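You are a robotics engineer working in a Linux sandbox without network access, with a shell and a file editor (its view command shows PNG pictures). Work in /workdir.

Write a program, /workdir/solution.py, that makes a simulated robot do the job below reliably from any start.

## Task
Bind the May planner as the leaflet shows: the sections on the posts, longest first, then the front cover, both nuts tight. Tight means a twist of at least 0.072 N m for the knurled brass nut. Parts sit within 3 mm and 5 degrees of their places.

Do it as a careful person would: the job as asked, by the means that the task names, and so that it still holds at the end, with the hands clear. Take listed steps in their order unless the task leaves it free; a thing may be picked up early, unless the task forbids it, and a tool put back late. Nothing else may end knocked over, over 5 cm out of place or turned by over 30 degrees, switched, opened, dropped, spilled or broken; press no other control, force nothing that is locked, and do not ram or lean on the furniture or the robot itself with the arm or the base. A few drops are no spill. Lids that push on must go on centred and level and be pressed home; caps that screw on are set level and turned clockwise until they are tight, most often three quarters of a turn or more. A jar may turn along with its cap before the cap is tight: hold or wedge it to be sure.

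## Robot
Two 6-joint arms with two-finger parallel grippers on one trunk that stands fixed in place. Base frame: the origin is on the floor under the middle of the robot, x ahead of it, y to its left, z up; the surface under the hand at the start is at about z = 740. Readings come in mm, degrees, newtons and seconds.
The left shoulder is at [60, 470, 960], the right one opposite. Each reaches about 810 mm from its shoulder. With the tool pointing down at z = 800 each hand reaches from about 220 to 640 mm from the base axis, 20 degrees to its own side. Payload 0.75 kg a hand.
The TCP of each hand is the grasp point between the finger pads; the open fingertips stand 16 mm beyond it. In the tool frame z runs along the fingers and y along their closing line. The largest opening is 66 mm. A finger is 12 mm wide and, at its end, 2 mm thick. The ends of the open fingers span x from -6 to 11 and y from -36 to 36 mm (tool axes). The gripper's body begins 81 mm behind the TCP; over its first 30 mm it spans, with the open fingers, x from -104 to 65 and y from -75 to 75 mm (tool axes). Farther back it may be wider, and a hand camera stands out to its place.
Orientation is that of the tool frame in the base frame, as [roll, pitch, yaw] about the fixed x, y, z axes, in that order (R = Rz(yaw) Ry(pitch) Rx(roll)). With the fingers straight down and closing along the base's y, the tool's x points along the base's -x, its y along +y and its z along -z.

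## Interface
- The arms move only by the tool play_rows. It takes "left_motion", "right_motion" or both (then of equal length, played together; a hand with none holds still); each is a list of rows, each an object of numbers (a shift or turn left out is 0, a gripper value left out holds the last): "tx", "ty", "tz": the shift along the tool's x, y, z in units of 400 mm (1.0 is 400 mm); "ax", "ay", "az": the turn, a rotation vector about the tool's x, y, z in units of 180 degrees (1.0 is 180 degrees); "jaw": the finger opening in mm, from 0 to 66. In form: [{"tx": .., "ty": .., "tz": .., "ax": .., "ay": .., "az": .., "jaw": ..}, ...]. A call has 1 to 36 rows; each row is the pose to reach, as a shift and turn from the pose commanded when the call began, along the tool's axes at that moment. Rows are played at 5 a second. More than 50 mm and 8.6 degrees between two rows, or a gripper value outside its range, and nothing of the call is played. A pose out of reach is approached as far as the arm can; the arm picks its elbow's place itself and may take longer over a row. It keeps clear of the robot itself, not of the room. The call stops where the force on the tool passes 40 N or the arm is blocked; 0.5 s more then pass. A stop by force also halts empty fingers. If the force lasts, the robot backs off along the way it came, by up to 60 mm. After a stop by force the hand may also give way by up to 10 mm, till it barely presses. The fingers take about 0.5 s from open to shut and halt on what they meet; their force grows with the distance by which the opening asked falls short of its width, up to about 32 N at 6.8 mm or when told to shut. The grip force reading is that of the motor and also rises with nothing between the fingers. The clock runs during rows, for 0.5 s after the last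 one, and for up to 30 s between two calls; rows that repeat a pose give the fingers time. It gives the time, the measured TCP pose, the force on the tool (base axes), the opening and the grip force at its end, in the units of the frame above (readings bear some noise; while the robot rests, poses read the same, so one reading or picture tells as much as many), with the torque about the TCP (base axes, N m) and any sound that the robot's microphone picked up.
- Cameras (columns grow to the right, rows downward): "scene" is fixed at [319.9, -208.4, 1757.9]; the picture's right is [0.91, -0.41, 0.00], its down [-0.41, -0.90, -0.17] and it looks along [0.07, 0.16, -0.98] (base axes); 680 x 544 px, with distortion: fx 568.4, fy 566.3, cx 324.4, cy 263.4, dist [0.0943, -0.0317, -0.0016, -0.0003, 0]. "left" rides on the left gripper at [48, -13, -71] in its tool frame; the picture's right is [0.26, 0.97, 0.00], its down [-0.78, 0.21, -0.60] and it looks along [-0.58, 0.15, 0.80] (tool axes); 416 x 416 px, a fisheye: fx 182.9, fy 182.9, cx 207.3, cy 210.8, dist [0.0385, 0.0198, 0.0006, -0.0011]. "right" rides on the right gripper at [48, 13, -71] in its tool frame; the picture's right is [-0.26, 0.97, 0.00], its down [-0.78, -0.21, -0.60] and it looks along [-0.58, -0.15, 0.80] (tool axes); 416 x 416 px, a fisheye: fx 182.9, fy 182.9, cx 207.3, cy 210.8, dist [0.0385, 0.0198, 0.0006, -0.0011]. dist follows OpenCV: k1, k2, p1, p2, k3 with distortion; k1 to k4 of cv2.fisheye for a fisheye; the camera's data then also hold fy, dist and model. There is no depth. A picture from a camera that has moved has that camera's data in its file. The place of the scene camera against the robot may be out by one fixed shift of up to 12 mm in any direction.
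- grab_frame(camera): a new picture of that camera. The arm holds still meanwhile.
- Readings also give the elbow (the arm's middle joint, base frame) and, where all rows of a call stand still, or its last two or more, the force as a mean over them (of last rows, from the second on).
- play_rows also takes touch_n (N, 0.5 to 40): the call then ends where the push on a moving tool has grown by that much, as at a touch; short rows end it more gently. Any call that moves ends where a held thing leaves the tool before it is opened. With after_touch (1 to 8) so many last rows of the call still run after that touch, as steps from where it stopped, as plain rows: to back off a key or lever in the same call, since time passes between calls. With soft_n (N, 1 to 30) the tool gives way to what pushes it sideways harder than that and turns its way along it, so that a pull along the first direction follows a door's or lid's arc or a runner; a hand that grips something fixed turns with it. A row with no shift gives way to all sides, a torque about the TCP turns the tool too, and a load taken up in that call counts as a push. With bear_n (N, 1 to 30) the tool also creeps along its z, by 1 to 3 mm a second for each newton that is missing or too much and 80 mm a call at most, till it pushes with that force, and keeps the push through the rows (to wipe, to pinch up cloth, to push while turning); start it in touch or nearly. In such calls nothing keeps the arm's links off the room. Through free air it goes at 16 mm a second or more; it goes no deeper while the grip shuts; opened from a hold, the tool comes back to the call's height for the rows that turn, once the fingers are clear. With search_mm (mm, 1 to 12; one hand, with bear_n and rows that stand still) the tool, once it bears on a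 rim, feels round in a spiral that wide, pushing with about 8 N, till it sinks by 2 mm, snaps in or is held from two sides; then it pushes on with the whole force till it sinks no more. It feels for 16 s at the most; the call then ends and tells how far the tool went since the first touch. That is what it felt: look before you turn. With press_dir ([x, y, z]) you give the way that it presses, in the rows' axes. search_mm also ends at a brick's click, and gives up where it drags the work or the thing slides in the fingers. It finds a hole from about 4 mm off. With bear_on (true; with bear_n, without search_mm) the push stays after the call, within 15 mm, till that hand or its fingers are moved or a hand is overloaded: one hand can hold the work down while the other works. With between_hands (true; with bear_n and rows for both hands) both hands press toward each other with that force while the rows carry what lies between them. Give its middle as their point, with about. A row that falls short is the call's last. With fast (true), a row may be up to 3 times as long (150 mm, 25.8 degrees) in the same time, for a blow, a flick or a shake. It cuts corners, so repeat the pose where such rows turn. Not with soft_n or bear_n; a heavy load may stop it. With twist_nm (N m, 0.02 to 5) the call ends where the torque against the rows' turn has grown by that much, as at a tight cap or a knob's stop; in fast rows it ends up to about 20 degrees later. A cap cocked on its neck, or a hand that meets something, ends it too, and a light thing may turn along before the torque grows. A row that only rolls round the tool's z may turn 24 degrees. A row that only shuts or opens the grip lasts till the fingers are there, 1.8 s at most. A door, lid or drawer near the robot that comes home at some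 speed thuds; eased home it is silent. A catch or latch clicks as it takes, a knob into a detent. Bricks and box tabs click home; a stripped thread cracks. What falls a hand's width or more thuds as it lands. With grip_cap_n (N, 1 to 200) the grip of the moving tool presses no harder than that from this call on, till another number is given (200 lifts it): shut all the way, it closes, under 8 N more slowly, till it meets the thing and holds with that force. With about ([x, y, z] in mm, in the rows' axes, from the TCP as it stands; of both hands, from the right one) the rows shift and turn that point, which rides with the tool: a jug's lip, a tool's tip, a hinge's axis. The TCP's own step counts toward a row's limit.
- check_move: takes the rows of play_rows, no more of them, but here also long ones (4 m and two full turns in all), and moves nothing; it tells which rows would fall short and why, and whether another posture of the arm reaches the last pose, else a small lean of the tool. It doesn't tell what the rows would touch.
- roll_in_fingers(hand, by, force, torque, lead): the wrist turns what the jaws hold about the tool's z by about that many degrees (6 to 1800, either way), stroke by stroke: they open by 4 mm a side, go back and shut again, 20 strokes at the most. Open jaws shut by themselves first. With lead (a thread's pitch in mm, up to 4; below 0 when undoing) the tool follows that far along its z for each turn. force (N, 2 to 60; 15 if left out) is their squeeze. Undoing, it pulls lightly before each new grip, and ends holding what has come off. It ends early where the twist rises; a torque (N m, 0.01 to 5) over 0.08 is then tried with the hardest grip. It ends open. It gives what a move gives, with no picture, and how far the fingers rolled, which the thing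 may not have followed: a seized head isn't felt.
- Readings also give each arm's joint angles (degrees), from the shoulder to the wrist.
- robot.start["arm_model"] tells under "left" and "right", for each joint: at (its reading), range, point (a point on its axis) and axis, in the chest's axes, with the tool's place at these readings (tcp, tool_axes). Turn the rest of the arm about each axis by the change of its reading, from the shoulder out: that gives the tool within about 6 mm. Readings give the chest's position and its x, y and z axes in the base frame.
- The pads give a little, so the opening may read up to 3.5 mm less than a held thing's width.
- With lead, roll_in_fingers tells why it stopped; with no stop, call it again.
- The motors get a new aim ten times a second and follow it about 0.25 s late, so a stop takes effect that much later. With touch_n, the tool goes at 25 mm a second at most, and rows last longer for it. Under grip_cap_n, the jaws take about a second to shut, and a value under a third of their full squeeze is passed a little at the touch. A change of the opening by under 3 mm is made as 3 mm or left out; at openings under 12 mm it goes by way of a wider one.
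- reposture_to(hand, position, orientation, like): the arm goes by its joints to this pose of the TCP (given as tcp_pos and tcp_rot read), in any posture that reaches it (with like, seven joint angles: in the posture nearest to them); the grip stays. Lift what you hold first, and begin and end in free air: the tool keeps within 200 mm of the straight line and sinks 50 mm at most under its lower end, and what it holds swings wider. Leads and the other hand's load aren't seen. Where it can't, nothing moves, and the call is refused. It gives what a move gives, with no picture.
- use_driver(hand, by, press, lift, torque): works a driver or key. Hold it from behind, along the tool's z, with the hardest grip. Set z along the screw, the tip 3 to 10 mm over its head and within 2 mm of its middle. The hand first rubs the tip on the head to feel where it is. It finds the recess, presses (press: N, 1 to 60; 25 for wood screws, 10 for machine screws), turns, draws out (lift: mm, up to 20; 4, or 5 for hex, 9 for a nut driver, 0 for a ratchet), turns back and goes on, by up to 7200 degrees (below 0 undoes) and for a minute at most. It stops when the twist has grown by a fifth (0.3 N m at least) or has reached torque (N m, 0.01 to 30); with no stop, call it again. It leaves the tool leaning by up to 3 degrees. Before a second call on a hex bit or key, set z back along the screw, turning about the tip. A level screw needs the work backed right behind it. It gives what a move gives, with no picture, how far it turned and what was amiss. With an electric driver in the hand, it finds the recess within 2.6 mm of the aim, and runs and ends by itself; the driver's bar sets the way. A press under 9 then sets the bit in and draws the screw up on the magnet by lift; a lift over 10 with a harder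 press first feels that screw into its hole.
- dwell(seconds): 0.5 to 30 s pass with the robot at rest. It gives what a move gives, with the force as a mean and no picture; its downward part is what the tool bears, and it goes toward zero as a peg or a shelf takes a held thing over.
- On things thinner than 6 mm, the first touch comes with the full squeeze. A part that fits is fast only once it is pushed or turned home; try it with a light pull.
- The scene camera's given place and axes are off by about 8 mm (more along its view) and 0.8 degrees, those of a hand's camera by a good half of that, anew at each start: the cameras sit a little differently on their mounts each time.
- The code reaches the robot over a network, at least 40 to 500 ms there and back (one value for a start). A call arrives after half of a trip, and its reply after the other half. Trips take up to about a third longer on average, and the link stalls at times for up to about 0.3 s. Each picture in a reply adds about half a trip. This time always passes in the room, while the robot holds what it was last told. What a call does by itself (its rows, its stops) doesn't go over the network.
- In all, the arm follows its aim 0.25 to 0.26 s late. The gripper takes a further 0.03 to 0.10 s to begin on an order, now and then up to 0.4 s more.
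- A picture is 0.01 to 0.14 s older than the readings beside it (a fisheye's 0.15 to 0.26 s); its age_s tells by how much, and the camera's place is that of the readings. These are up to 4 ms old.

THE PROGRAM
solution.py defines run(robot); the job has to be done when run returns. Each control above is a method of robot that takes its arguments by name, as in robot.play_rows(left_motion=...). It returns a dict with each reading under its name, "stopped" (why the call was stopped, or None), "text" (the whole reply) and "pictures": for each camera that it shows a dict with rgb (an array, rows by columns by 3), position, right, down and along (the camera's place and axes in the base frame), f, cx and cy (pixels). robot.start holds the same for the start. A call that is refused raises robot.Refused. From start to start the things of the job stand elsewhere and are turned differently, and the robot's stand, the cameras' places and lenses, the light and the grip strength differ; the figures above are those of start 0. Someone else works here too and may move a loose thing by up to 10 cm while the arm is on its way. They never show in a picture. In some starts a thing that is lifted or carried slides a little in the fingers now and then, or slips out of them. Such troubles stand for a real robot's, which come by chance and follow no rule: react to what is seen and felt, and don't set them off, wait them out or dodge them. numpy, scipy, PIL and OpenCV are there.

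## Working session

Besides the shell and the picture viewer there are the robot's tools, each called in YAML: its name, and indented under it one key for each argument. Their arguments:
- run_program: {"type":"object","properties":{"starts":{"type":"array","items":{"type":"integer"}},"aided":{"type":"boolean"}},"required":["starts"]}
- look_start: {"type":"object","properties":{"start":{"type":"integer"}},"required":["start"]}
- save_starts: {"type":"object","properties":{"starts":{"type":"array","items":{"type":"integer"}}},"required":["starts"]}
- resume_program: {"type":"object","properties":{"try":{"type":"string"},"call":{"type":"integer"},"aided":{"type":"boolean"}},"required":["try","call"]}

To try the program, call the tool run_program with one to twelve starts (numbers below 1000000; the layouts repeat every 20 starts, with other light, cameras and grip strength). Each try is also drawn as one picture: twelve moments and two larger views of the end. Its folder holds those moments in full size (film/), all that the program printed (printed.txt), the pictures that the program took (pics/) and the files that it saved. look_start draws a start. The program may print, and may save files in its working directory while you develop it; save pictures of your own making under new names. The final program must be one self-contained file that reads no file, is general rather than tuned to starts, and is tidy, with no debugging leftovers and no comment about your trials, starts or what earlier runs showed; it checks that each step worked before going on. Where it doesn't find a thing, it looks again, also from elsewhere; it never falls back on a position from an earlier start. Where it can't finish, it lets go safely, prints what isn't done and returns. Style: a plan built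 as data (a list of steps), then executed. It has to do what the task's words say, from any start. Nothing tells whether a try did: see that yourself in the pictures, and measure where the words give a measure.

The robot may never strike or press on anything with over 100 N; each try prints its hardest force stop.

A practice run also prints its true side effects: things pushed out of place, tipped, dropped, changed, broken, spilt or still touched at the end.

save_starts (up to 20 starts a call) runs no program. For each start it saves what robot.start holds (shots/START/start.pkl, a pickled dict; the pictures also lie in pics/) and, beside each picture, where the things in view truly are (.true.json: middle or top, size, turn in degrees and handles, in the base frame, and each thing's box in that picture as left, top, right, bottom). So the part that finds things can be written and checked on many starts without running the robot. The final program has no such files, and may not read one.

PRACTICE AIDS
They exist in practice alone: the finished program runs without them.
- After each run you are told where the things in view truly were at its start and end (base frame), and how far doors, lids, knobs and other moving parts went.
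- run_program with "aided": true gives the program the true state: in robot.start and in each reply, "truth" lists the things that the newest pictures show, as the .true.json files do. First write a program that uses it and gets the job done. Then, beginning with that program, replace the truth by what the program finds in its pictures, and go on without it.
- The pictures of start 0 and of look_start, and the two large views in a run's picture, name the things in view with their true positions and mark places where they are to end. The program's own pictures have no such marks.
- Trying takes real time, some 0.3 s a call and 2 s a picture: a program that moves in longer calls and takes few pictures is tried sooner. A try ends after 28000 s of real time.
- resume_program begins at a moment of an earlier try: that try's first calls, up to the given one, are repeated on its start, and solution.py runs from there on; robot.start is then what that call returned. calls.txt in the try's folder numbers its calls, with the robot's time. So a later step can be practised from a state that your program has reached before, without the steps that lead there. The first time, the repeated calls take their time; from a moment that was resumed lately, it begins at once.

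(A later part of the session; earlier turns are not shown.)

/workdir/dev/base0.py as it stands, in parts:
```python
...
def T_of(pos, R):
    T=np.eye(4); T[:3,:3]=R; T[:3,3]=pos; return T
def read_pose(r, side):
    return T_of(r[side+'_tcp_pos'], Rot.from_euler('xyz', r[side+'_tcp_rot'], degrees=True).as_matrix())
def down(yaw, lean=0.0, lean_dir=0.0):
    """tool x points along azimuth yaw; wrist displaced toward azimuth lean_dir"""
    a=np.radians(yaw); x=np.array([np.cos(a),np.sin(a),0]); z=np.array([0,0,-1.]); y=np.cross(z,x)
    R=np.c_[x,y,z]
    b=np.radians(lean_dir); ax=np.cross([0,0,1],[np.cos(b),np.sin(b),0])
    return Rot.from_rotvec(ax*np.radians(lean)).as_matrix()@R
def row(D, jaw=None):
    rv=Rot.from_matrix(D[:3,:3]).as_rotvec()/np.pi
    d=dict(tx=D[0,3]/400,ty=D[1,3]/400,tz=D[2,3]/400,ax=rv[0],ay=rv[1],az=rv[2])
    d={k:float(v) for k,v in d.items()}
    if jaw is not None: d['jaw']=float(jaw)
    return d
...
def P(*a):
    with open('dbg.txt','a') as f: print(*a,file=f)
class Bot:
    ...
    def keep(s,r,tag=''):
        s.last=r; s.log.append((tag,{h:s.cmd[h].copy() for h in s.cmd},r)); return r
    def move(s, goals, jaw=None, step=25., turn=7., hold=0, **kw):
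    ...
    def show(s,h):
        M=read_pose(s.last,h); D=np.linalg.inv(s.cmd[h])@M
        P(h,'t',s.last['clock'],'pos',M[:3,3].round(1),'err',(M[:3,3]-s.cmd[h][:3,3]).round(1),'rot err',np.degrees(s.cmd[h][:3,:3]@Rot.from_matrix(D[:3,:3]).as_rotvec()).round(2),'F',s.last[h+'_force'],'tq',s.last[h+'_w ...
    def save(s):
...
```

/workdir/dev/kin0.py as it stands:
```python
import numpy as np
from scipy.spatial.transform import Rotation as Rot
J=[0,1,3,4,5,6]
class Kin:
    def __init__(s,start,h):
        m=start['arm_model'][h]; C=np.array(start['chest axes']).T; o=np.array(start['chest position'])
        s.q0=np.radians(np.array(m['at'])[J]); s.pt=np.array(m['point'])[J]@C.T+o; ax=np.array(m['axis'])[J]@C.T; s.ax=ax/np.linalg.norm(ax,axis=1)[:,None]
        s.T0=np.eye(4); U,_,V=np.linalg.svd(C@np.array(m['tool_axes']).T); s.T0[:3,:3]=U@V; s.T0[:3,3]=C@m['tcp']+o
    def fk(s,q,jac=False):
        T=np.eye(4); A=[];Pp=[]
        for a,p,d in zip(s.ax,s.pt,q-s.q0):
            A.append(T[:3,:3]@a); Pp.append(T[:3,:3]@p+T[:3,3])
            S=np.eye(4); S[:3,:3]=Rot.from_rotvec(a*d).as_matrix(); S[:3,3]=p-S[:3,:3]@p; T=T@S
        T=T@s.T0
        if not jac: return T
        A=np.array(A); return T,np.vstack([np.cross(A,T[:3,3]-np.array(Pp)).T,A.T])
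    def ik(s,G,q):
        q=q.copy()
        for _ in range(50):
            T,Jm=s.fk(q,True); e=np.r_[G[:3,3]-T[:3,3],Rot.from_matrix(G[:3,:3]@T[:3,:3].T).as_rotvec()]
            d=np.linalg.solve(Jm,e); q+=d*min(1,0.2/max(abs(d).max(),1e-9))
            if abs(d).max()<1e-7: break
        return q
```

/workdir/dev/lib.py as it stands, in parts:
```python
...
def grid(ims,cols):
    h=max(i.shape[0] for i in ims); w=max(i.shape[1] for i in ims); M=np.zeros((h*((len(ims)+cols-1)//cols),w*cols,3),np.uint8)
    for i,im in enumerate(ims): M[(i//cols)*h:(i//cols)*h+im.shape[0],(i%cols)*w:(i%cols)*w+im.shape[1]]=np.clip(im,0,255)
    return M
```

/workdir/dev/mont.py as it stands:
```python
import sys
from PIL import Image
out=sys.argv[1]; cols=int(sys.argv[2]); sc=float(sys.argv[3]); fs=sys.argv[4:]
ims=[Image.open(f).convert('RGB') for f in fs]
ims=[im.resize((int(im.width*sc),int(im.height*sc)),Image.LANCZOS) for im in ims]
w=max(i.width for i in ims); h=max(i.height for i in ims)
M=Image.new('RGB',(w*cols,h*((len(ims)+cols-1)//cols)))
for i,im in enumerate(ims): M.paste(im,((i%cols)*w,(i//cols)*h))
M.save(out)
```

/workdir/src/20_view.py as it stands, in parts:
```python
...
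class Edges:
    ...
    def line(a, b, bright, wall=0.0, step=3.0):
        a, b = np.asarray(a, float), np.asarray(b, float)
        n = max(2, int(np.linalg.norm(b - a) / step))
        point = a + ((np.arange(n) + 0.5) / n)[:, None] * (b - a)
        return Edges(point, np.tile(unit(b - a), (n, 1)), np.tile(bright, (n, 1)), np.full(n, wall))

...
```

View /workdir/start0/pics/000_scene.png

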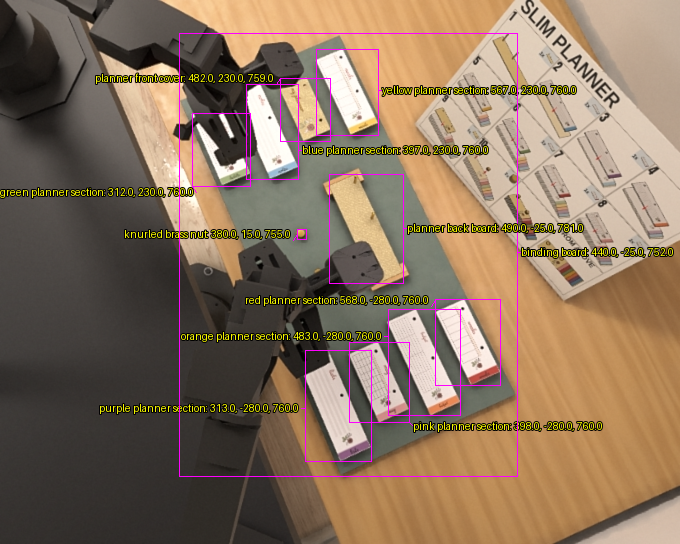

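```bash
cd /workdir; cat > dev/e4.py <<'EOF'
def run(robot):
    b=Bot(robot); H=('left','right')
    K={h:Kin(robot.start,h) for h in H}
    qr=lambda r,h: np.radians(np.array(r[h+'_joint angles'])[J])
    G={'left':T_of((445,110,850),down(-90,12,90)),'right':T_of((440,-300,800),down(90,12,-90))}
    for h in ('right','left'):
        r=robot.reposture_to(hand=h,position=G[h][:3,3].tolist(),orientation=Rot.from_matrix(G[h][:3,:3]).as_euler('xyz',degrees=True).tolist())
        b.cmd[h]=G[h].copy(); b.keep(r,'rep'); b.show(h); P(r['text'][:300])
    q0={h:K[h].ik(G[h],qr(b.last,h)) for h in H}
    amp=np.radians([0.7,1.6,1.3,1.0,0.8,0.8])
    seq=list(np.linspace(0,1,4))+list(np.linspace(1,-1,13))[1:]+list(np.linspace(-1,1,13))[1:]+[-1,1,-1,1,-2,2,-2,1,1.05,1.1,1.15,1.2]
    out=[]
    for s in seq:
        r=b.move({h:K[h].fk(q0[h]+s*amp) for h in H},hold=1)
        out.append((s,{h:(q0[h]+s*amp,qr(r,h),K[h].ik(read_pose(r,h),qr(r,h)),K[h].fk(qr(r,h),True)[1].T@np.r_[np.array(r[h+'_force'])/1000,r[h+'_wrist_torque']]) for h in H}))
    for k in range(2):
        r=robot.dwell(seconds=3); out.append((s,{h:(q0[h]+s*amp,qr(r,h),K[h].ik(read_pose(r,h),qr(r,h)),np.zeros(6)) for h in H}))
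    pickle.dump(out,open('out.pkl','wb'))
EOF
cat dev/base0.py dev/kin0.py dev/e4.py > solution.py; python -c "
import pickle;s=pickle.load(open('shots/0/start.pkl','rb'));print(s.keys());print(s['arm_model'])"
```

```text
dict_keys(['stopped', 'text', 'clock', 'left_tcp_pos', 'left_tcp_rot', 'left_force', 'left_wrist_torque', 'left_gripper_width', 'left_gripper_force', 'left_joint angles', 'left_elbow', 'right_tcp_pos', 'right_tcp_rot', 'right_force', 'right_wrist_torque', 'right_gripper_width', 'right_gripper_force', 'right_joint angles', 'right_elbow', 'chest position', 'chest axes', 'pictures', 'arm_model'])
{'left': {'at': [51.67, 15.99, 0.0, 79.58, 0.14, 85.71, 51.5], 'range': [[-175.0, 175.0], [-104.0, 70.0], [0.0, 0.0], [2.0, 178.0], [-175.0, 175.0], [-105.0, 126.0], [-175.0, 175.0]], 'point': [[60.0, 470.0, -48.0], [60.0, 470.0, 0.0], [60.0, 470.0, 0.0], [146.8, 360.3, 272.0], [270.2, 204.1, 252.6], [332.0, 126.0, 242.9], [330.3, 127.7, 138.1]], 'axis': [[0.0, 0.0, -1.0], [0.7844, 0.6202, 0.0], [0.0, 0.0, 0.0], [0.7844, 0.6202, 0.0], [-0.6173, 0.7807, 0.097], [0.7843, 0.6204, -0.0024], [0.0157, -0.016, 0.9997]], 'slides': [False, False, False, False, False, False, False], 'tcp': [328.9, 129.2, 43.2], 'tool_axes': [[-0.9999, 0.0018, 0.015], [0.0021, 0.9999, 0.016], [-0.0149, 0.016, -0.9998]]}, 'right': {'at': [50.76, 10.1, 0.0, 76.93, 0.02, 94.19, 50.35], 'range': [[-175.0, 175.0], [-104.0, 70.0], [0.0, 0.0], [2.0, 178.0], [-175.0, 175.0], [-105.0, 126.0], [-175.0, 175.0]], 'point': [[60.0, -470.0, -48.1], [60.0, -470.0, 0.0], [60.0, -470.0, 0.0], [130.4, -383.9, 284.9], [256.7, -229.2, 295.3], [319.9, -151.8, 300.5], [318.5, -153.5, 195.8]], 'axis': [[0.0, 0.0, 1.0], [-0.7745, 0.6326, 0.0], [0.0, 0.0, 0.0], [-0.7745, 0.6326, 0.0], [0.6318, 0.7734, 0.0519], [-0.7745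, 0.6326, 0.0003], [-0.0137, -0.0163, -0.9998]], 'slides': [False, False, False, False, False, False, False], 'tcp': [317.3, -155.1, 100.8], 'tool_axes': [[-0.9999, -0.0061, 0.013], [-0.0063, 0.9998, -0.0162], [-0.0129, -0.0163, -0.9998]]}}
```

run_program:
  starts: [0,2,7]

```text
start 0: the program ran to its end; ended at 65 s after 44 calls; force stops 0; side effects: planner may is still touched; picture: runs/007_start0/film.png
truly, at the start (base frame, mm): blue planner section middle [397.0, 230.0, 760.0], turned -90.0 degrees; purple planner section middle [313.0, -280.0, 760.0], turned -90.0 degrees; orange planner section middle [483.0, -280.0, 760.0], turned -90.0 degrees; yellow planner section middle [567.0, 230.0, 760.0], turned -90.0 degrees; green planner section middle [312.0, 230.0, 760.0], turned -90.0 degrees; red planner section middle [568.0, -280.0, 760.0], turned -90.0 degrees; pink planner section middle [398.0, -280.0, 760.0], turned -90.0 degrees; planner front cover middle [482.0, 230.0, 759.0], turned -90.0 degrees; knurled brass nut middle [380.0, 15.0, 755.0], turned 90.0 degrees; knurled brass nut middle [380.0, -65.0, 755.0], turned 90.0 degrees; binding board middle [440.0, -25.0, 752.0], turned -90.0 degrees; planner back board middle [490.0, -25.0, 781.0], turned -90.0 degrees
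truly, at the end (base frame, mm): blue planner section middle [397.0, 230.0, 760.0], turned -90.0 degrees; purple planner section middle [313.0, -280.0, 760.0], turned -90.0 degrees; orange planner section middle [483.0, -280.0, 760.0], turned -90.0 degrees; yellow planner section middle [567.0, 230.0, 760.0], turned -90.0 degrees; green planner section middle [312.0, 230.0, 760.0], turned -90.0 degrees; red planner section middle [568.0, -280.0, 760.0], turned -90.0 degrees; pink planner section middle [398.0, -279.0, 760.0], turned -90.0 degrees; planner front cover middle [482.0, 230.0, 759.0], turned -90.0 degrees; knurled brass nut middle [380.0, 15.0, 755.0], turned 90.0 degrees; knurled brass nut middle [380.0, -65.0, 755.0], turned 90.0 degrees; binding board middle [440.0, -25.0, 752.0], turned -90.0 degrees; planner back board middle [490.0, -25.0, 781.0], turned -90.0 degrees; binding leaflet middle [803.0, -57.0, 873.0], turned -77.0 degrees

start 2: the program ran to its end; ended at 68 s after 44 calls; force stops 0; side effects: none; picture: runs/007_start2/film.png
truly, at the start (base frame, mm): blue planner section middle [498.0, 230.0, 760.0], turned -90.0 degrees; purple planner section middle [413.0, -280.0, 760.0], turned -90.0 degrees; orange planner section middle [583.0, -280.0, 760.0], turned -90.0 degrees; yellow planner section middle [668.0, 230.0, 760.0], turned -90.0 degrees; green planner section middle [413.0, 230.0, 760.0], turned -90.0 degrees; red planner section middle [667.0, -280.0, 760.0], turned -90.0 degrees; pink planner section middle [497.0, -280.0, 760.0], turned -90.0 degrees; planner front cover middle [582.0, 230.0, 759.0], turned -90.0 degrees; knurled brass nut middle [480.0, 15.0, 755.0], turned 90.0 degrees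; knurled brass nut middle [480.0, -65.0, 755.0], turned 90.0 degrees; binding board middle [540.0, -25.0, 752.0], turned -90.0 degrees; planner back board middle [590.0, -25.0, 781.0], turned -90.0 degrees
truly, at the end (base frame, mm): blue planner section middle [497.0, 230.0, 760.0], turned -90.0 degrees; purple planner section middle [412.0, -280.0, 760.0], turned -91.0 degrees; orange planner section middle [582.0, -280.0, 760.0], turned -90.0 degrees; yellow planner section middle [667.0, 230.0, 760.0], turned -90.0 degrees; green planner section middle [412.0, 230.0, 760.0], turned -90.0 degrees; red planner section middle [667.0, -280.0, 760.0], turned -90.0 degrees; pink planner section middle [497.0, -280.0, 760.0], turned -90.0 degrees; planner front cover middle [582.0, 230.0, 759.0], turned -90.0 degrees; knurled brass nut middle [480.0, -65.0, 755.0], turned 90.0 degrees; binding board middle [540.0, -25.0, 752.0], turned -90.0 degrees; planner back board middle [590.0, -25.0, 781.0], turned -90.0 degrees

start 7: the program ran to its end; ended at 53 s after 44 calls; force stops 0; side effects: planner may is still touched; picture: runs/007_start7/film.png
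truly, at the start (base frame, mm): blue planner section middle [447.0, 180.0, 760.0], turned -90.0 degrees; purple planner section middle [363.0, -330.0, 760.0], turned -90.0 degrees; orange planner section middle [533.0, -330.0, 760.0], turned -90.0 degrees; yellow planner section middle [617.0, 180.0, 760.0], turned -90.0 degrees; green planner section middle [362.0, 180.0, 760.0], turned -90.0 degrees; red planner section middle [618.0, -330.0, 760.0], turned -90.0 degrees; pink planner section middle [448.0, -330.0, 760.0], turned -90.0 degrees; planner front cover middle [532.0, 180.0, 759.0], turned -90.0 degrees; knurled brass nut middle [447.0, 49.0, 755.0], turned -145.0 degrees; knurled brass nut middle [430.0, -115.0, 755.0], turned 90.0 degrees; binding board middle [490.0, -75.0, 752.0], turned -90.0 degrees; planner back board middle [540.0, -75.0, 781.0], turned -90.0 degrees
truly, at the end (base frame, mm): blue planner section middle [447.0, 180.0, 760.0], turned -90.0 degrees; purple planner section middle [363.0, -330.0, 760.0], turned -90.0 degrees; orange planner section middle [533.0, -330.0, 760.0], turned -90.0 degrees; yellow planner section middle [617.0, 180.0, 760.0], turned -90.0 degrees; green planner section middle [362.0, 180.0, 760.0], turned -90.0 degrees; red planner section middle [618.0, -330.0, 760.0], turned -90.0 degrees; pink planner section middle [446.0, -329.0, 760.0], turned -90.0 degrees; planner front cover middle [532.0, 180.0, 759.0], turned -90.0 degrees; knurled brass nut middle [447.0, 49.0, 755.0], turned -145.0 degrees; knurled brass nut middle [430.0, -115.0, 755.0], turned 90.0 degrees; binding board middle [490.0, -75.0, 752.0], turned -90.0 degrees; planner back board middle [540.0, -75.0, 781.0], turned -90.0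 degrees
```

```bash
cd /workdir; cat runs/007_start0/dbg.txt | cut -c1-400; cat > /tmp/p.py <<'EOF'
import pickle,numpy as np,matplotlib
matplotlib.use('Agg'); import matplotlib.pyplot as plt
f,ax=plt.subplots(2,6,figsize=(18,7))
for s,c in ((0,'r'),(2,'g'),(7,'b')):
    o=pickle.load(open(f'runs/007_start{s}/out.pkl','rb'))
    for i,h in enumerate(('left','right')):
        qc=np.degrees([e[1][h][0] for e in o]); q=np.degrees([e[1][h][2] for e in o])
        for j in range(6):
            ax[i,j].plot(qc[:,j]-qc[0,j],q[:,j]-qc[0,j],c+'.-',lw=.5); ax[i,j].set_title(h+str(j+1)); ax[i,j].grid(True)
plt.tight_layout(); plt.savefig('/tmp/p.png',dpi=80)
EOF
python /tmp/p.py
```

```text
right t 1.9 pos [ 438.  -299.5  796.9] err [-2.   0.5 -3.1] rot err [-0.4   0.39  0.78] F [0.2, 0.3, 0.7] tq [-0.02, 0.01, 0.06] w 65.9 0.0 q [18.9, 26.4, 0.0, 107.8, 16.3, 43.6, 96.4]
clock: 1.9
left_tcp_pos: [328.4, 129.9, 1003.2]
left_tcp_rot: [178.9, -1.0, 179.9]
left_force: [-1.0, 0.9, -0.4]
left_wrist_torque: [-0.02, 0.0, -0.01]
left_gripper_width: 65.9
left_gripper_force: 0.1
left_joint angles: [51.7, 16.0, 0.0, 79.5, 0.1, 85.9, 51.5]
left_elbow: [147.2, 359.9, 1232.0]
righ
left t 3.8 pos [438.6 113.7 840.4] err [-6.4  3.7 -9.6] rot err [ 1.3   0.98 -0.6 ] F [-3.6, 2.0, 0.2] tq [0.03, 0.0, -0.06] w 65.9 0.1 q [39.8, 36.7, 0.0, 78.7, 10.5, 59.0, 124.3]
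clock: 3.8
left_tcp_pos: [438.6, 113.7, 840.4]
left_tcp_rot: [179.0, -10.7, -90.4]
left_force: [-3.6, 2.0, 0.2]
left_wrist_torque: [0.03, 0.0, -0.06]
left_gripper_width: 65.9
left_gripper_force: 0.1
left_joint angles: [39.8, 36.7, 0.0, 78.7, 10.5, 59.0, 124.3]
left_elbow: [233.9, 325.0, 1165.1]
righTraceback (most recent call last):
  File "/tmp/p.py", line 1, in <module>
    import pickle,numpy as np,matplotlib
ModuleNotFoundError: No module named 'matplotlib'
```

View /tmp/p.png

```text
The path /tmp/p.png does not exist. Please provide a valid path.
```

```bash
cd /workdir; cat > /tmp/p.py <<'EOF'
import pickle,numpy as np,cv2
W=260
im=np.full((2*W,6*W,3),255,np.uint8)
for s,c in ((0,(0,0,255)),(2,(0,160,0)),(7,(255,0,0))):
    o=pickle.load(open(f'runs/007_start{s}/out.pkl','rb'))
    for i,h in enumerate(('left','right')):
        qc=np.degrees([e[1][h][0] for e in o]); q=np.degrees([e[1][h][2] for e in o])
        for j in range(6):
            x=qc[:,j]-qc[0,j]; y=q[:,j]-qc[0,j]; m=abs(x).max()*1.2
            pts=np.c_[j*W+W/2+x/m*W/2,i*W+W/2-y/m*W/2].astype(np.int32)
            cv2.line(im,(j*W,i*W+W),(j*W+W,i*W),(200,200,200)); cv2.polylines(im,[pts],False,c,1,cv2.LINE_AA)
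            for p in pts: cv2.circle(im,tuple(p.tolist()),2,c,-1)
        e=q-qc
        print(s,h); 
        for k in (15,27,28,29,30,31,32,33,34,35,36,37,38,39,40,41): 
            if s==0 or k in(15,27,33,34): print('  ',k,o[k][0],e[k].round(2),o[k][1][h][3].round(2))
cv2.imwrite('/tmp/p.png',im)
EOF
python /tmp/p.py
```

```text
0 left
   15 -1.0 [ 0.31  1.85  0.86 -0.27  0.1   0.22] [-0.06  0.61  0.15 -0.04 -0.11 -0.03]
   27 1.0 [-0.4   0.37  0.44 -0.09 -0.1  -0.23] [ 0.06 -0.26 -0.11  0.01  0.05 -0.01]
   28 -1 [ 0.37  1.65  1.25 -0.16  0.23  0.58] [0.46 0.89 0.61 0.15 0.13 0.06]
   29 1 [-0.28  0.3   0.13 -0.07  0.03 -0.37] [-0.08 -0.5  -0.5  -0.03 -0.2  -0.03]
   30 -1 [ 0.13  1.94  0.93 -0.11  0.14  0.43] [-0.45  1.    0.46 -0.14 -0.06  0.05]
   31 1 [-0.34  0.22  0.55 -0.1  -0.4  -0.38] [ 0.1  -0.71 -0.7   0.05 -0.28 -0.03]
   32 -2 [ 0.31  1.75  1.1  -0.11  0.24  0.46] [0.58 0.66 0.39 0.18 0.07 0.04]
   33 2 [-0.28  0.07  0.42 -0.1  -0.01 -0.04] [ 0.15 -0.52 -0.27  0.05  0.04 -0.03]
   34 -2 [ 0.17  1.78  0.8   0.3   0.47 -0.03] [0.07 0.37 0.42 0.03 0.16 0.05]
   35 1 [-0.1   0.49 -0.04 -0.37  0.14  0.07] [-0.14 -0.04  0.04 -0.15  0.03 -0.08]
   36 1.05 [-0.16  0.36  0.26 -0.32 -0.15  0.  ] [-0.06 -0.41 -0.06 -0.06  0.13 -0.05]
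   37 1.1 [-0.17  0.33  0.54 -0.35 -0.45  0.01] [ 0.01 -0.37 -0.3  -0.03 -0.08 -0.04]
   38 1.15 [-0.22  0.5   0.59 -0.13  0.09 -0.1 ] [ 0.28 -0.08  0.39  0.01  0.33 -0.04]
   39 1.2 [-0.21  0.46  0.45 -0.26 -0.01 -0.07] [ 0.26 -0.42 -0.01  0.04  0.18 -0.01]
   40 1.2 [-0.17  0.51  0.51 -0.24 -0.12 -0.05] [0. 0. 0. 0. 0. 0.]
   41 1.2 [-0.16  0.56  0.52 -0.17 -0.1  -0.09] [0. 0. 0. 0. 0. 0.]
0 right
   15 -1.0 [0.34 1.49 0.84 0.21 0.09 0.06] [ 0.04  0.48  0.07  0.03 -0.07  0.02]
   27 1.0 [-0.19  0.11  0.38 -0.16 -0.24  0.1 ] [-0.33 -0.31 -0.35 -0.04 -0.15  0.01]
   28 -1 [0.24 1.51 0.82 0.25 0.37 0.12] [-0.14  0.55  0.13 -0.02 -0.1   0.04]
   29 1 [-0.17  0.17  0.15 -0.07  0.04 -0.12] [ 0.15 -0.49 -0.52  0.04 -0.12 -0.04]
   30 -1 [ 0.36  1.44  0.71 -0.02  0.22  0.57] [-0.24  0.58  0.25 -0.02 -0.03  0.07]
   31 1 [-0.01  0.11  0.06 -0.31  0.07 -0.24] [-0.11 -0.66 -0.63 -0.05 -0.2  -0.05]
   32 -2 [0.25 1.68 0.75 0.16 0.02 0.48] [ 0.16  0.28  0.01  0.07 -0.03  0.03]
   33 2 [-1.21 -1.12 -1.06 -0.65 -0.12 -0.47] [-2.12 -8.01 -4.49 -0.2   0.19 -0.1 ]
   34 -2 [0.07 1.43 1.13 0.4  0.13 0.12] [-0.43  0.18 -0.01 -0.07 -0.12  0.05]
   35 1 [-0.28  0.25  0.21 -0.21 -0.1  -0.44] [-0.19  0.21  0.09 -0.17 -0.01 -0.07]
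   36 1.05 [-0.3   0.16  0.24 -0.23 -0.23 -0.41] [-0.16 -0.31 -0.5  -0.03 -0.18 -0.03]
   37 1.1 [-0.18  0.1   0.29 -0.27 -0.23  0.17] [-0.2  -0.6  -0.76  0.03 -0.3  -0.01]
   38 1.15 [-0.2   0.01  0.27 -0.31 -0.31  0.12] [-0.17 -0.73 -0.57 -0.01 -0.07 -0.03]
   39 1.2 [-0.24  0.    0.15 -0.26  0.12  0.1 ] [-0.29 -2.04 -1.09  0.03  0.03 -0.03]
   40 1.2 [-0.24  0.03  0.12 -0.23  0.19  0.18] [0. 0. 0. 0. 0. 0.]
   41 1.2 [-0.23  0.03  0.15 -0.22  0.17  0.17] [0. 0. 0. 0. 0. 0.]
2 left
   15 -1.0 [ 0.19  1.72  0.96  0.17 -0.04 -0.31] [ 0.09  0.05 -0.62  0.06 -0.48  0.01]
   27 1.0 [-0.42  0.14  0.76 -0.11 -0.39 -0.37] [ 0.37 -0.45 -0.27  0.12  0.01 -0.03]
   33 2 [-0.32  0.26  0.09 -0.37  0.17  0.11] [ 0.24 -0.37  0.3   0.05  0.38 -0.03]
   34 -2 [ 0.33  2.17  0.74 -0.22  0.38  0.41] [0.21 0.91 0.6  0.04 0.13 0.02]
2 right
   15 -1.0 [ 0.26  1.65  0.84  0.01  0.19 -0.01] [ 0.18  0.46  0.23  0.01 -0.02 -0.02]
   27 1.0 [-0.27  0.2  -0.14 -0.34  0.13  0.04] [-0.48 -0.57 -0.49 -0.1  -0.14 -0.01]
   33 2 [-0.56  0.24 -0.71 -0.26  0.31 -0.13] [-0.71 -2.22 -1.67 -0.05 -0.42  0.02]
   34 -2 [0.26 1.66 0.73 0.07 0.26 0.17] [-0.05  0.43  0.06  0.05 -0.07  0.08]
7 left
   15 -1.0 [ 0.18  2.06  0.75 -0.03  0.11  0.06] [-0.21  0.55  0.17 -0.06 -0.06  0.01]
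   27 1.0 [-0.27  0.71 -0.23 -0.25  0.43 -0.15] [ 0.    0.51  0.59 -0.09  0.24 -0.05]
   33 2 [-0.29  0.33  0.16 -0.06 -0.21 -0.49] [-0.19 -0.34 -0.14 -0.12  0.02 -0.06]
   34 -2 [-0.09  2.42  0.33  0.    0.38 -0.37] [ 0.12  0.65  0.35 -0.02  0.04 -0.04]
7 right
   15 -1.0 [ 0.4   1.45  0.92 -0.04  0.27  0.19] [0.36 0.63 0.55 0.09 0.16 0.02]
   27 1.0 [-0.32  0.28  0.2  -0.11  0.2  -0.07] [-0.27 -0.34  0.06 -0.09  0.09 -0.02]
   33 2 [-1.07 -1.39 -0.63 -0.61 -0.54 -0.19] [-2.39 -7.19 -4.68 -0.31 -1.06 -0.02]
   34 -2 [0.18 1.26 1.3  0.16 0.38 0.09] [-0.07  0.22  0.19  0.02  0.06  0.02]
```

View /tmp/p.png

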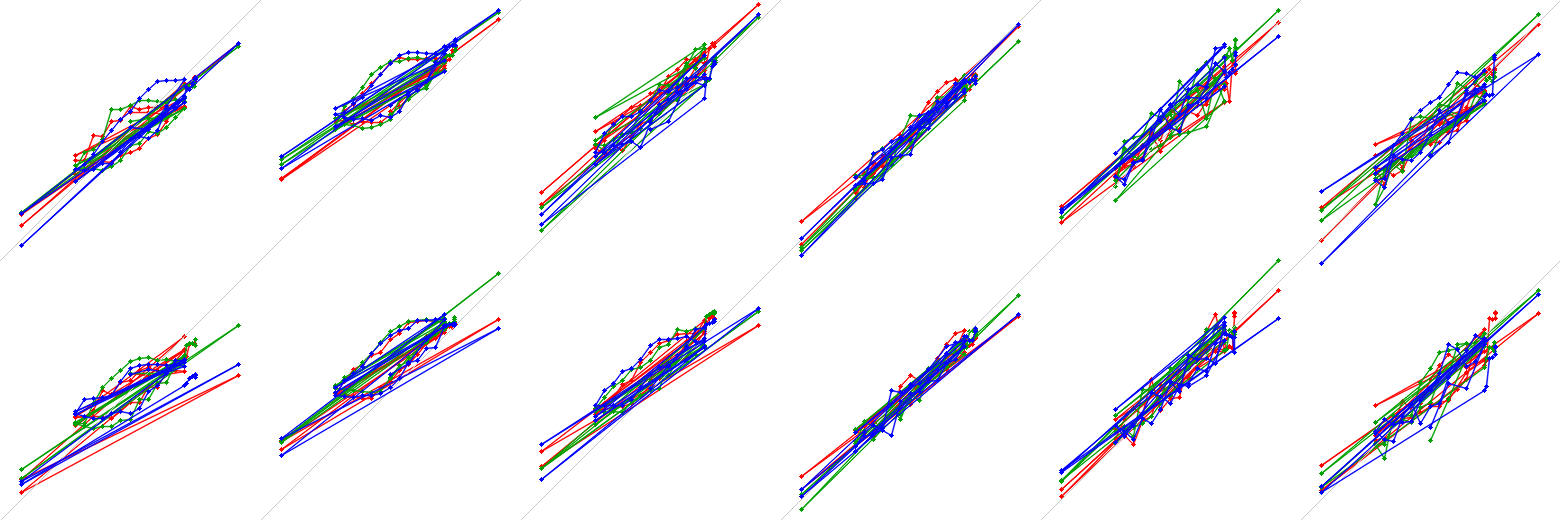

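```bash
cd /workdir; cat > dev/e5.py <<'EOF'
def run(robot):
    b=Bot(robot); H=('left','right')
    G={'left':T_of((445,110,880),down(-90,12,90)),'right':T_of((440,-200,880),down(90,12,-90))}
    for h in ('right','left'):
        r=robot.reposture_to(hand=h,position=G[h][:3,3].tolist(),orientation=Rot.from_matrix(G[h][:3,:3]).as_euler('xyz',degrees=True).tolist())
        b.cmd[h]=G[h].copy(); b.keep(r,'rep')
    def rec(tag):
        s=tag
        for h in H:
            M=read_pose(b.last,h); D=M[:3,:3]@b.cmd[h][:3,:3].T
            s+=' | %s %s F%s'%((M[:3,3]-b.cmd[h][:3,3]).round(1),np.degrees(Rot.from_matrix(D).as_rotvec()).round(2),b.last[h+'_force'])
        P(b.last['clock'],s)
    up=lambda dz:{h:T_of(G[h][:3,3]+[0,0,dz],G[h][:3,:3]) for h in H}
    def play(zs,**kw):
        a={h+'_motion':[row(np.linalg.inv(b.cmd[h])@up(z)[h]) for z in zs] for h in H}
        r=robot.play_rows(**a,**kw); b.cmd=up(zs[-1]); b.keep(r)
        if r['stopped']: P(r['stopped'])
    play([15,30,20,10,0]); rec('first')
    for i in range(6): play([0]); rec('still1')
    for i in range(4): play([0]*8); rec('still8')
    for i in range(4): b.keep(robot.dwell(seconds=1)); rec('dwell')
    for i in range(6): play([15,30,20,10,0]); rec('rep0')
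    for i in range(6): play([15,30,20,10,0]+[0]*6); rec('rep6')
    for i in range(6): play([15,30]+list(np.linspace(20,0,20))); rec('slow')
    play([15,30,20]); rec('up')
    for z in np.arange(19,7,-1): play([z]); rec('step1')
    for z in np.arange(7.8,6,-0.2): play([z]); rec('step.2')
EOF
cat dev/base0.py dev/kin0.py dev/e5.py > solution.py
```

```text
(no output)
```

run_program:
  starts: [0]

```text
start 0: the program ran to its end; ended at 111 s after 57 calls; force stops 0; side effects: none; picture: runs/008_start0/film.png
truly, at the start (base frame, mm): blue planner section middle [397.0, 230.0, 760.0], turned -90.0 degrees; purple planner section middle [313.0, -280.0, 760.0], turned -90.0 degrees; orange planner section middle [483.0, -280.0, 760.0], turned -90.0 degrees; yellow planner section middle [567.0, 230.0, 760.0], turned -90.0 degrees; green planner section middle [312.0, 230.0, 760.0], turned -90.0 degrees; red planner section middle [568.0, -280.0, 760.0], turned -90.0 degrees; pink planner section middle [398.0, -280.0, 760.0], turned -90.0 degrees; planner front cover middle [482.0, 230.0, 759.0], turned -90.0 degrees; knurled brass nut middle [380.0, 15.0, 755.0], turned 90.0 degrees; knurled brass nut middle [380.0, -65.0, 755.0], turned 90.0 degrees; binding board middle [440.0, -25.0, 752.0], turned -90.0 degrees; planner back board middle [490.0, -25.0, 781.0], turned -90.0 degrees
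truly, at the end (base frame, mm): blue planner section middle [397.0, 230.0, 760.0], turned -90.0 degrees; purple planner section middle [313.0, -280.0, 760.0], turned -90.0 degrees; orange planner section middle [483.0, -280.0, 760.0], turned -90.0 degrees; yellow planner section middle [567.0, 230.0, 760.0], turned -90.0 degrees; green planner section middle [312.0, 230.0, 760.0], turned -90.0 degrees; red planner section middle [568.0, -280.0, 760.0], turned -90.0 degrees; pink planner section middle [398.0, -280.0, 760.0], turned -90.0 degrees; planner front cover middle [482.0, 230.0, 759.0], turned -90.0 degrees; knurled brass nut middle [380.0, 15.0, 755.0], turned 90.0 degrees; knurled brass nut middle [380.0, -65.0, 755.0], turned 90.0 degrees; planner back board middle [490.0, -25.0, 781.0], turned -90.0 degrees; binding board middle [440.0, -25.0, 752.0], turned -90.0 degrees; binding leaflet middle [803.0, -57.0, 873.0], turned -77.0 degrees
```

```bash
cd /workdir; cat runs/008_start0/dbg.txt
```

```text
5.5 first | [-1.7  0.6 -5. ] [0.7  0.49 0.1 ] F[0.2, -0.2, 0.9] | [-1.4  0.7 -4.4] [-0.4   0.49  0.  ] F[0.2, 0.8, 1.1]
6.5 still1 | [-1.8  0.7 -5.3] [0.7  0.49 0.1 ] F[1.0, -0.6, -0.2] | [-2.1  0.  -5.7] [-0.5   0.59  0.02] F[-0.2, 0.7, 1.1]
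7.5 still1 | [-2.1  0.9 -5.5] [0.7  0.59 0.08] F[1.2, 0.0, 0.9] | [-2.2 -0.1 -5.9] [-0.5   0.69  0.04] F[1.0, 1.0, 0.4]
8.5 still1 | [-2.2  1.  -5.7] [0.7  0.59 0.08] F[0.3, -0.7, 0.8] | [-2.3 -0.2 -6. ] [-0.5   0.69  0.04] F[0.3, 0.2, 0.5]
9.5 still1 | [-2.2  1.1 -5.9] [0.7  0.59 0.08] F[1.3, -0.6, 1.3] | [-2.4 -0.3 -6.2] [-0.5   0.69  0.04] F[0.1, 0.4, 0.5]
10.5 still1 | [-2.3  1.2 -6.3] [0.7  0.59 0.08] F[0.2, -0.6, 1.6] | [-2.7 -0.5 -6.3] [-0.5   0.69  0.04] F[0.5, 0.7, 0.8]
11.6 still1 | [-2.4  1.3 -6.5] [0.7  0.69 0.06] F[-0.5, -0.1, 0.5] | [-2.7 -0.6 -6.4] [-0.5   0.69  0.04] F[0.4, -0.1, 0.0]
14.0 still8 | [-2.3  1.4 -6.7] [0.8  0.69 0.06] F[0.1, -0.3, 0.5] | [-2.8 -0.8 -6.7] [-0.5   0.78 -0.04] F[-1.2, 0.1, 1.2]
16.4 still8 | [-2.4  1.5 -7.1] [0.8  0.69 0.06] F[0.7, -0.6, 0.1] | [-2.9 -0.9 -7. ] [-0.5   0.78 -0.04] F[-0.6, -0.9, 0.6]
18.8 still8 | [-2.7  1.4 -7.6] [0.8  0.79 0.04] F[0.7, 0.5, 0.4] | [-2.9 -1.  -7.2] [-0.6   0.78 -0.04] F[-0.7, 0.7, 0.0]
21.2 still8 | [-2.7  1.5 -7.9] [0.8  0.79 0.04] F[-0.2, 1.0, 1.0] | [-2.9 -1.1 -7.4] [-0.6   0.88 -0.02] F[-0.8, 0.2, -0.2]
23.0 dwell | [-2.8  1.5 -8.1] [0.8  0.79 0.04] F[-0.4, 0.7, 0.3] | [-2.9 -1.2 -7.5] [-0.6   0.88 -0.02] F[0.2, 0.1, 0.4]
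24.8 dwell | [-2.9  1.5 -8.1] [0.9  0.79 0.04] F[0.3, 0.9, 0.2] | [-2.8 -1.3 -7.7] [-0.6   0.88 -0.02] F[-0.1, -0.1, 0.8]
26.6 dwell | [-3.   1.5 -8.3] [0.9  0.79 0.14] F[-0.9, 0.3, 0.3] | [-2.8 -1.4 -7.8] [-0.6   0.88 -0.02] F[-0.7, 0.5, 0.4]
28.4 dwell | [-3.   1.5 -8.5] [0.9  0.88 0.12] F[0.0, 1.3, -0.1] | [-2.8 -1.4 -7.9] [-0.6   0.88 -0.02] F[-0.8, 0.5, 0.4]
30.2 rep0 | [-1.3  1.  -4.8] [0.6  0.49 0.2 ] F[0.5, -0.6, 0.8] | [-1.  -0.7 -3.4] [-0.4   0.49  0.  ] F[0.8, 0.9, 0.6]
32.0 rep0 | [-1.4  1.  -4.6] [ 0.6   0.49 -0.  ] F[-0.2, -0.2, 0.4] | [-1.7 -1.1 -4.1] [-0.4   0.49 -0.1 ] F[0.7, 1.1, 0.3]
33.8 rep0 | [-1.3  1.1 -5. ] [0.6  0.49 0.1 ] F[0.0, 0.1, 1.3] | [-2.  -1.4 -3.5] [-0.4   0.49 -0.2 ] F[0.5, 0.1, 0.3]
35.6 rep0 | [-1.4  1.1 -5.1] [ 0.6   0.49 -0.1 ] F[-0.5, -0.6, 0.8] | [-1.8 -1.2 -3.2] [-0.4   0.49 -0.2 ] F[0.4, 0.1, 0.6]
37.5 rep0 | [-0.9  0.4 -4.9] [ 0.6   0.49 -0.  ] F[0.6, -1.1, 0.1] | [-1.6 -1.1 -3.9] [-0.4   0.49 -0.2 ] F[0.8, 0.1, 1.2]
39.3 rep0 | [-2.2  1.9 -6.8] [0.8  0.69 0.16] F[0.4, -0.9, 1.1] | [-1.5 -0.8 -3.2] [-0.4   0.49 -0.2 ] F[0.2, -0.4, 1.4]
42.3 rep6 | [-1.9  1.5 -4.3] [0.6  0.49 0.2 ] F[0.9, -0.6, 0.5] | [-1.8 -1.  -4.7] [-0.4   0.49 -0.2 ] F[-0.6, 0.2, 0.6]
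45.3 rep6 | [-2.5  1.9 -5.4] [0.6  0.49 0.2 ] F[0.1, 0.8, 0.7] | [-1.3 -1.  -3.9] [-0.4   0.49 -0.1 ] F[0.7, 0.9, 0.5]
48.3 rep6 | [-1.6  1.4 -5.3] [0.6  0.49 0.2 ] F[-0.1, -0.1, 0.9] | [-1.3 -1.1 -4.1] [-0.4   0.49 -0.2 ] F[0.6, 0.6, 0.5]
51.3 rep6 | [-1.   0.8 -5.5] [0.6  0.49 0.2 ] F[0.3, -0.1, 1.5] | [-1.1 -1.  -3.4] [-0.4   0.49 -0.1 ] F[1.3, -0.7, 0.9]
54.3 rep6 | [-1.4  1.3 -6.4] [0.6  0.49 0.2 ] F[-0.1, -0.6, 0.2] | [-0.8 -1.2 -3.1] [-0.4   0.49 -0.3 ] F[0.7, 0.4, 1.6]
57.3 rep6 | [-0.9  1.1 -4.3] [0.6  0.49 0.2 ] F[-0.5, -0.1, 1.4] | [-0.4 -0.9 -3.2] [-0.4   0.49 -0.2 ] F[0.4, -0.1, 0.8]
62.6 slow | [-1.8  1.8 -6.2] [0.7  0.59 0.08] F[0.2, -0.4, 0.8] | [-1.  -1.1 -5.2] [-0.4   0.59 -0.28] F[-0.3, 0.2, 1.4]
67.8 slow | [-1.2  1.2 -5.8] [0.6  0.49 0.2 ] F[0.1, 0.2, 1.1] | [-0.7 -0.9 -3.2] [-0.4   0.49 -0.2 ] F[0.6, -0.6, 1.9]
73.0 slow | [-1.1  1.2 -5.5] [0.6  0.49 0.2 ] F[-0.4, 0.2, 0.9] | [-1.1 -1.2 -3.6] [-0.4   0.49 -0.3 ] F[-0.4, 0.9, 0.8]
78.2 slow | [-1.3  1.4 -4.6] [0.6  0.49 0.2 ] F[-0.3, 0.1, 1.8] | [-1.1 -1.1 -3.4] [-0.4   0.49 -0.2 ] F[0.0, -0.2, 1.6]
83.4 slow | [-1.   1.2 -4.9] [0.6  0.49 0.2 ] F[0.6, -1.0, 0.8] | [-1.3 -1.2 -4.6] [-0.4   0.49 -0.3 ] F[-0.1, 0.4, 0.6]
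88.6 slow | [-1.2  1.4 -4.7] [0.6  0.49 0.2 ] F[-0.3, -0.1, 1.2] | [-1.  -1.2 -3.4] [-0.4   0.49 -0.3 ] F[0.7, 0.3, 0.9]
90.1 up | [ -3.7   2.9 -16.8] [ 1.5   1.67 -0.13] F[0.3, 0.3, -0.4] | [ -3.5  -2.2 -12.2] [-0.9   1.47  0.2 ] F[0.4, 0.5, 0.0]
91.1 step1 | [ -2.7   2.2 -15.3] [1.3  1.47 0.  ] F[1.1, -1.0, -0.3] | [ -3.4  -2.1 -11.2] [-0.9   1.47  0.1 ] F[0.0, -0.3, 0.1]
92.1 step1 | [ -2.3   1.9 -14.2] [1.2  1.28 0.04] F[1.0, -1.3, -0.9] | [ -2.7  -1.8 -10.1] [-0.8   1.27  0.06] F[1.3, 0.9, 0.0]
93.1 step1 | [ -2.2   1.9 -13.2] [1.2  1.28 0.04] F[0.1, -0.3, -0.5] | [-2.3 -1.6 -9.1] [-0.7   1.18  0.04] F[0.7, 0.8, -0.4]
94.1 step1 | [ -2.    1.5 -12.2] [1.1  1.18 0.06] F[1.2, -0.9, 0.8] | [-2.4 -1.8 -8.8] [-0.7   1.08  0.02] F[2.0, 1.0, 0.7]
95.1 step1 | [ -1.8   1.7 -12. ] [1.   1.08 0.08] F[2.0, -1.3, -0.1] | [-1.9 -1.6 -7.8] [-0.7   0.98  0.  ] F[0.2, 0.8, 0.4]
96.1 step1 | [ -1.7   1.6 -11.5] [1.   0.98 0.1 ] F[0.6, -0.8, 0.8] | [-1.7 -1.6 -6.9] [-0.6   0.88 -0.02] F[0.4, -0.2, 0.4]
97.1 step1 | [ -1.5   1.3 -10.8] [0.9  0.88 0.12] F[1.5, -1.1, 0.8] | [-1.4 -1.4 -6. ] [-0.6   0.78 -0.04] F[-0.5, -0.8, 0.8]
98.1 step1 | [-1.5  1.4 -9.9] [0.9  0.88 0.12] F[0.8, -1.1, 0.2] | [-1.6 -1.4 -5.5] [-0.5   0.69 -0.16] F[-0.1, 1.0, 1.3]
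99.1 step1 | [-0.8  1.  -9.2] [0.8  0.69 0.16] F[1.3, -1.5, -0.3] | [-1.5 -1.3 -4.8] [-0.5   0.59 -0.18] F[-0.3, 0.1, 1.3]
100.1 step1 | [-1.3  1.3 -8.6] [0.8  0.69 0.16] F[1.3, -0.4, 0.4] | [-1.2 -1.1 -4. ] [-0.4   0.49 -0.2 ] F[-0.3, 0.0, 1.4]
101.1 step1 | [-1.2  1.2 -7.8] [0.8  0.69 0.16] F[1.1, -0.7, 0.1] | [-1.3 -1.2 -3.5] [-0.4   0.49 -0.2 ] F[0.9, 0.4, 0.7]
102.1 step1 | [-1.   1.1 -7.1] [0.7  0.59 0.28] F[0.3, -0.6, 0.5] | [-1.1 -1.2 -3.6] [-0.4   0.49 -0.2 ] F[1.1, 0.1, 0.9]
103.1 step.2 | [-0.9  1.  -7.2] [0.7  0.59 0.18] F[-0.8, -0.3, 0.7] | [-1.2 -1.2 -3.8] [-0.4   0.49 -0.2 ] F[0.2, 0.0, 0.3]
104.1 step.2 | [-0.7  1.  -7.7] [0.7  0.59 0.18] F[0.0, -0.7, 0.8] | [-1.4 -1.2 -4.4] [-0.4   0.59 -0.18] F[-0.3, 0.0, 0.5]
105.1 step.2 | [-0.8  1.1 -7.7] [0.7  0.59 0.18] F[0.8, -0.8, 1.3] | [-1.3 -1.1 -4.3] [-0.4   0.49 -0.2 ] F[0.3, -0.2, 0.5]
106.1 step.2 | [-0.9  1.1 -7.7] [0.7  0.59 0.18] F[0.1, 0.3, 1.2] | [-1.4 -1.2 -4.3] [-0.4   0.59 -0.18] F[0.5, 0.5, 1.1]
107.1 step.2 | [-0.9  1.1 -7.6] [0.7  0.59 0.18] F[-0.1, 0.3, 0.6] | [-1.5 -1.3 -4.3] [-0.4   0.59 -0.18] F[-0.4, 0.0, 0.8]
108.1 step.2 | [-1.   1.2 -7.6] [0.7  0.69 0.16] F[-0.4, 0.0, 0.2] | [-1.4 -1.4 -4.3] [-0.4   0.59 -0.18] F[-0.3, -0.2, 1.0]
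109.1 step.2 | [-1.   1.2 -7.6] [0.8  0.69 0.16] F[-0.1, 0.5, 1.4] | [-1.2 -1.3 -4.2] [-0.4   0.49 -0.2 ] F[0.1, 0.4, 0.6]
110.1 step.2 | [-1.1  1.3 -7.5] [0.8  0.69 0.16] F[-0.5, 0.8, 1.1] | [-1.3 -1.4 -4.4] [-0.4   0.59 -0.18] F[0.8, 0.7, 0.1]
111.1 step.2 | [-1.3  1.6 -8.3] [0.8  0.69 0.16] F[-0.3, -0.1, 1.8] | [-1.6 -1.3 -4.2] [-0.4   0.59 -0.18] F[-0.2, 0.3, -0.6]
```

```bash
cd /workdir; python dev/mont.py /tmp/m.png 5 0.72 $(for s in $(seq 0 19); do ls shots/$s/pics/*left.png; done)
```

```text
(no output)
```

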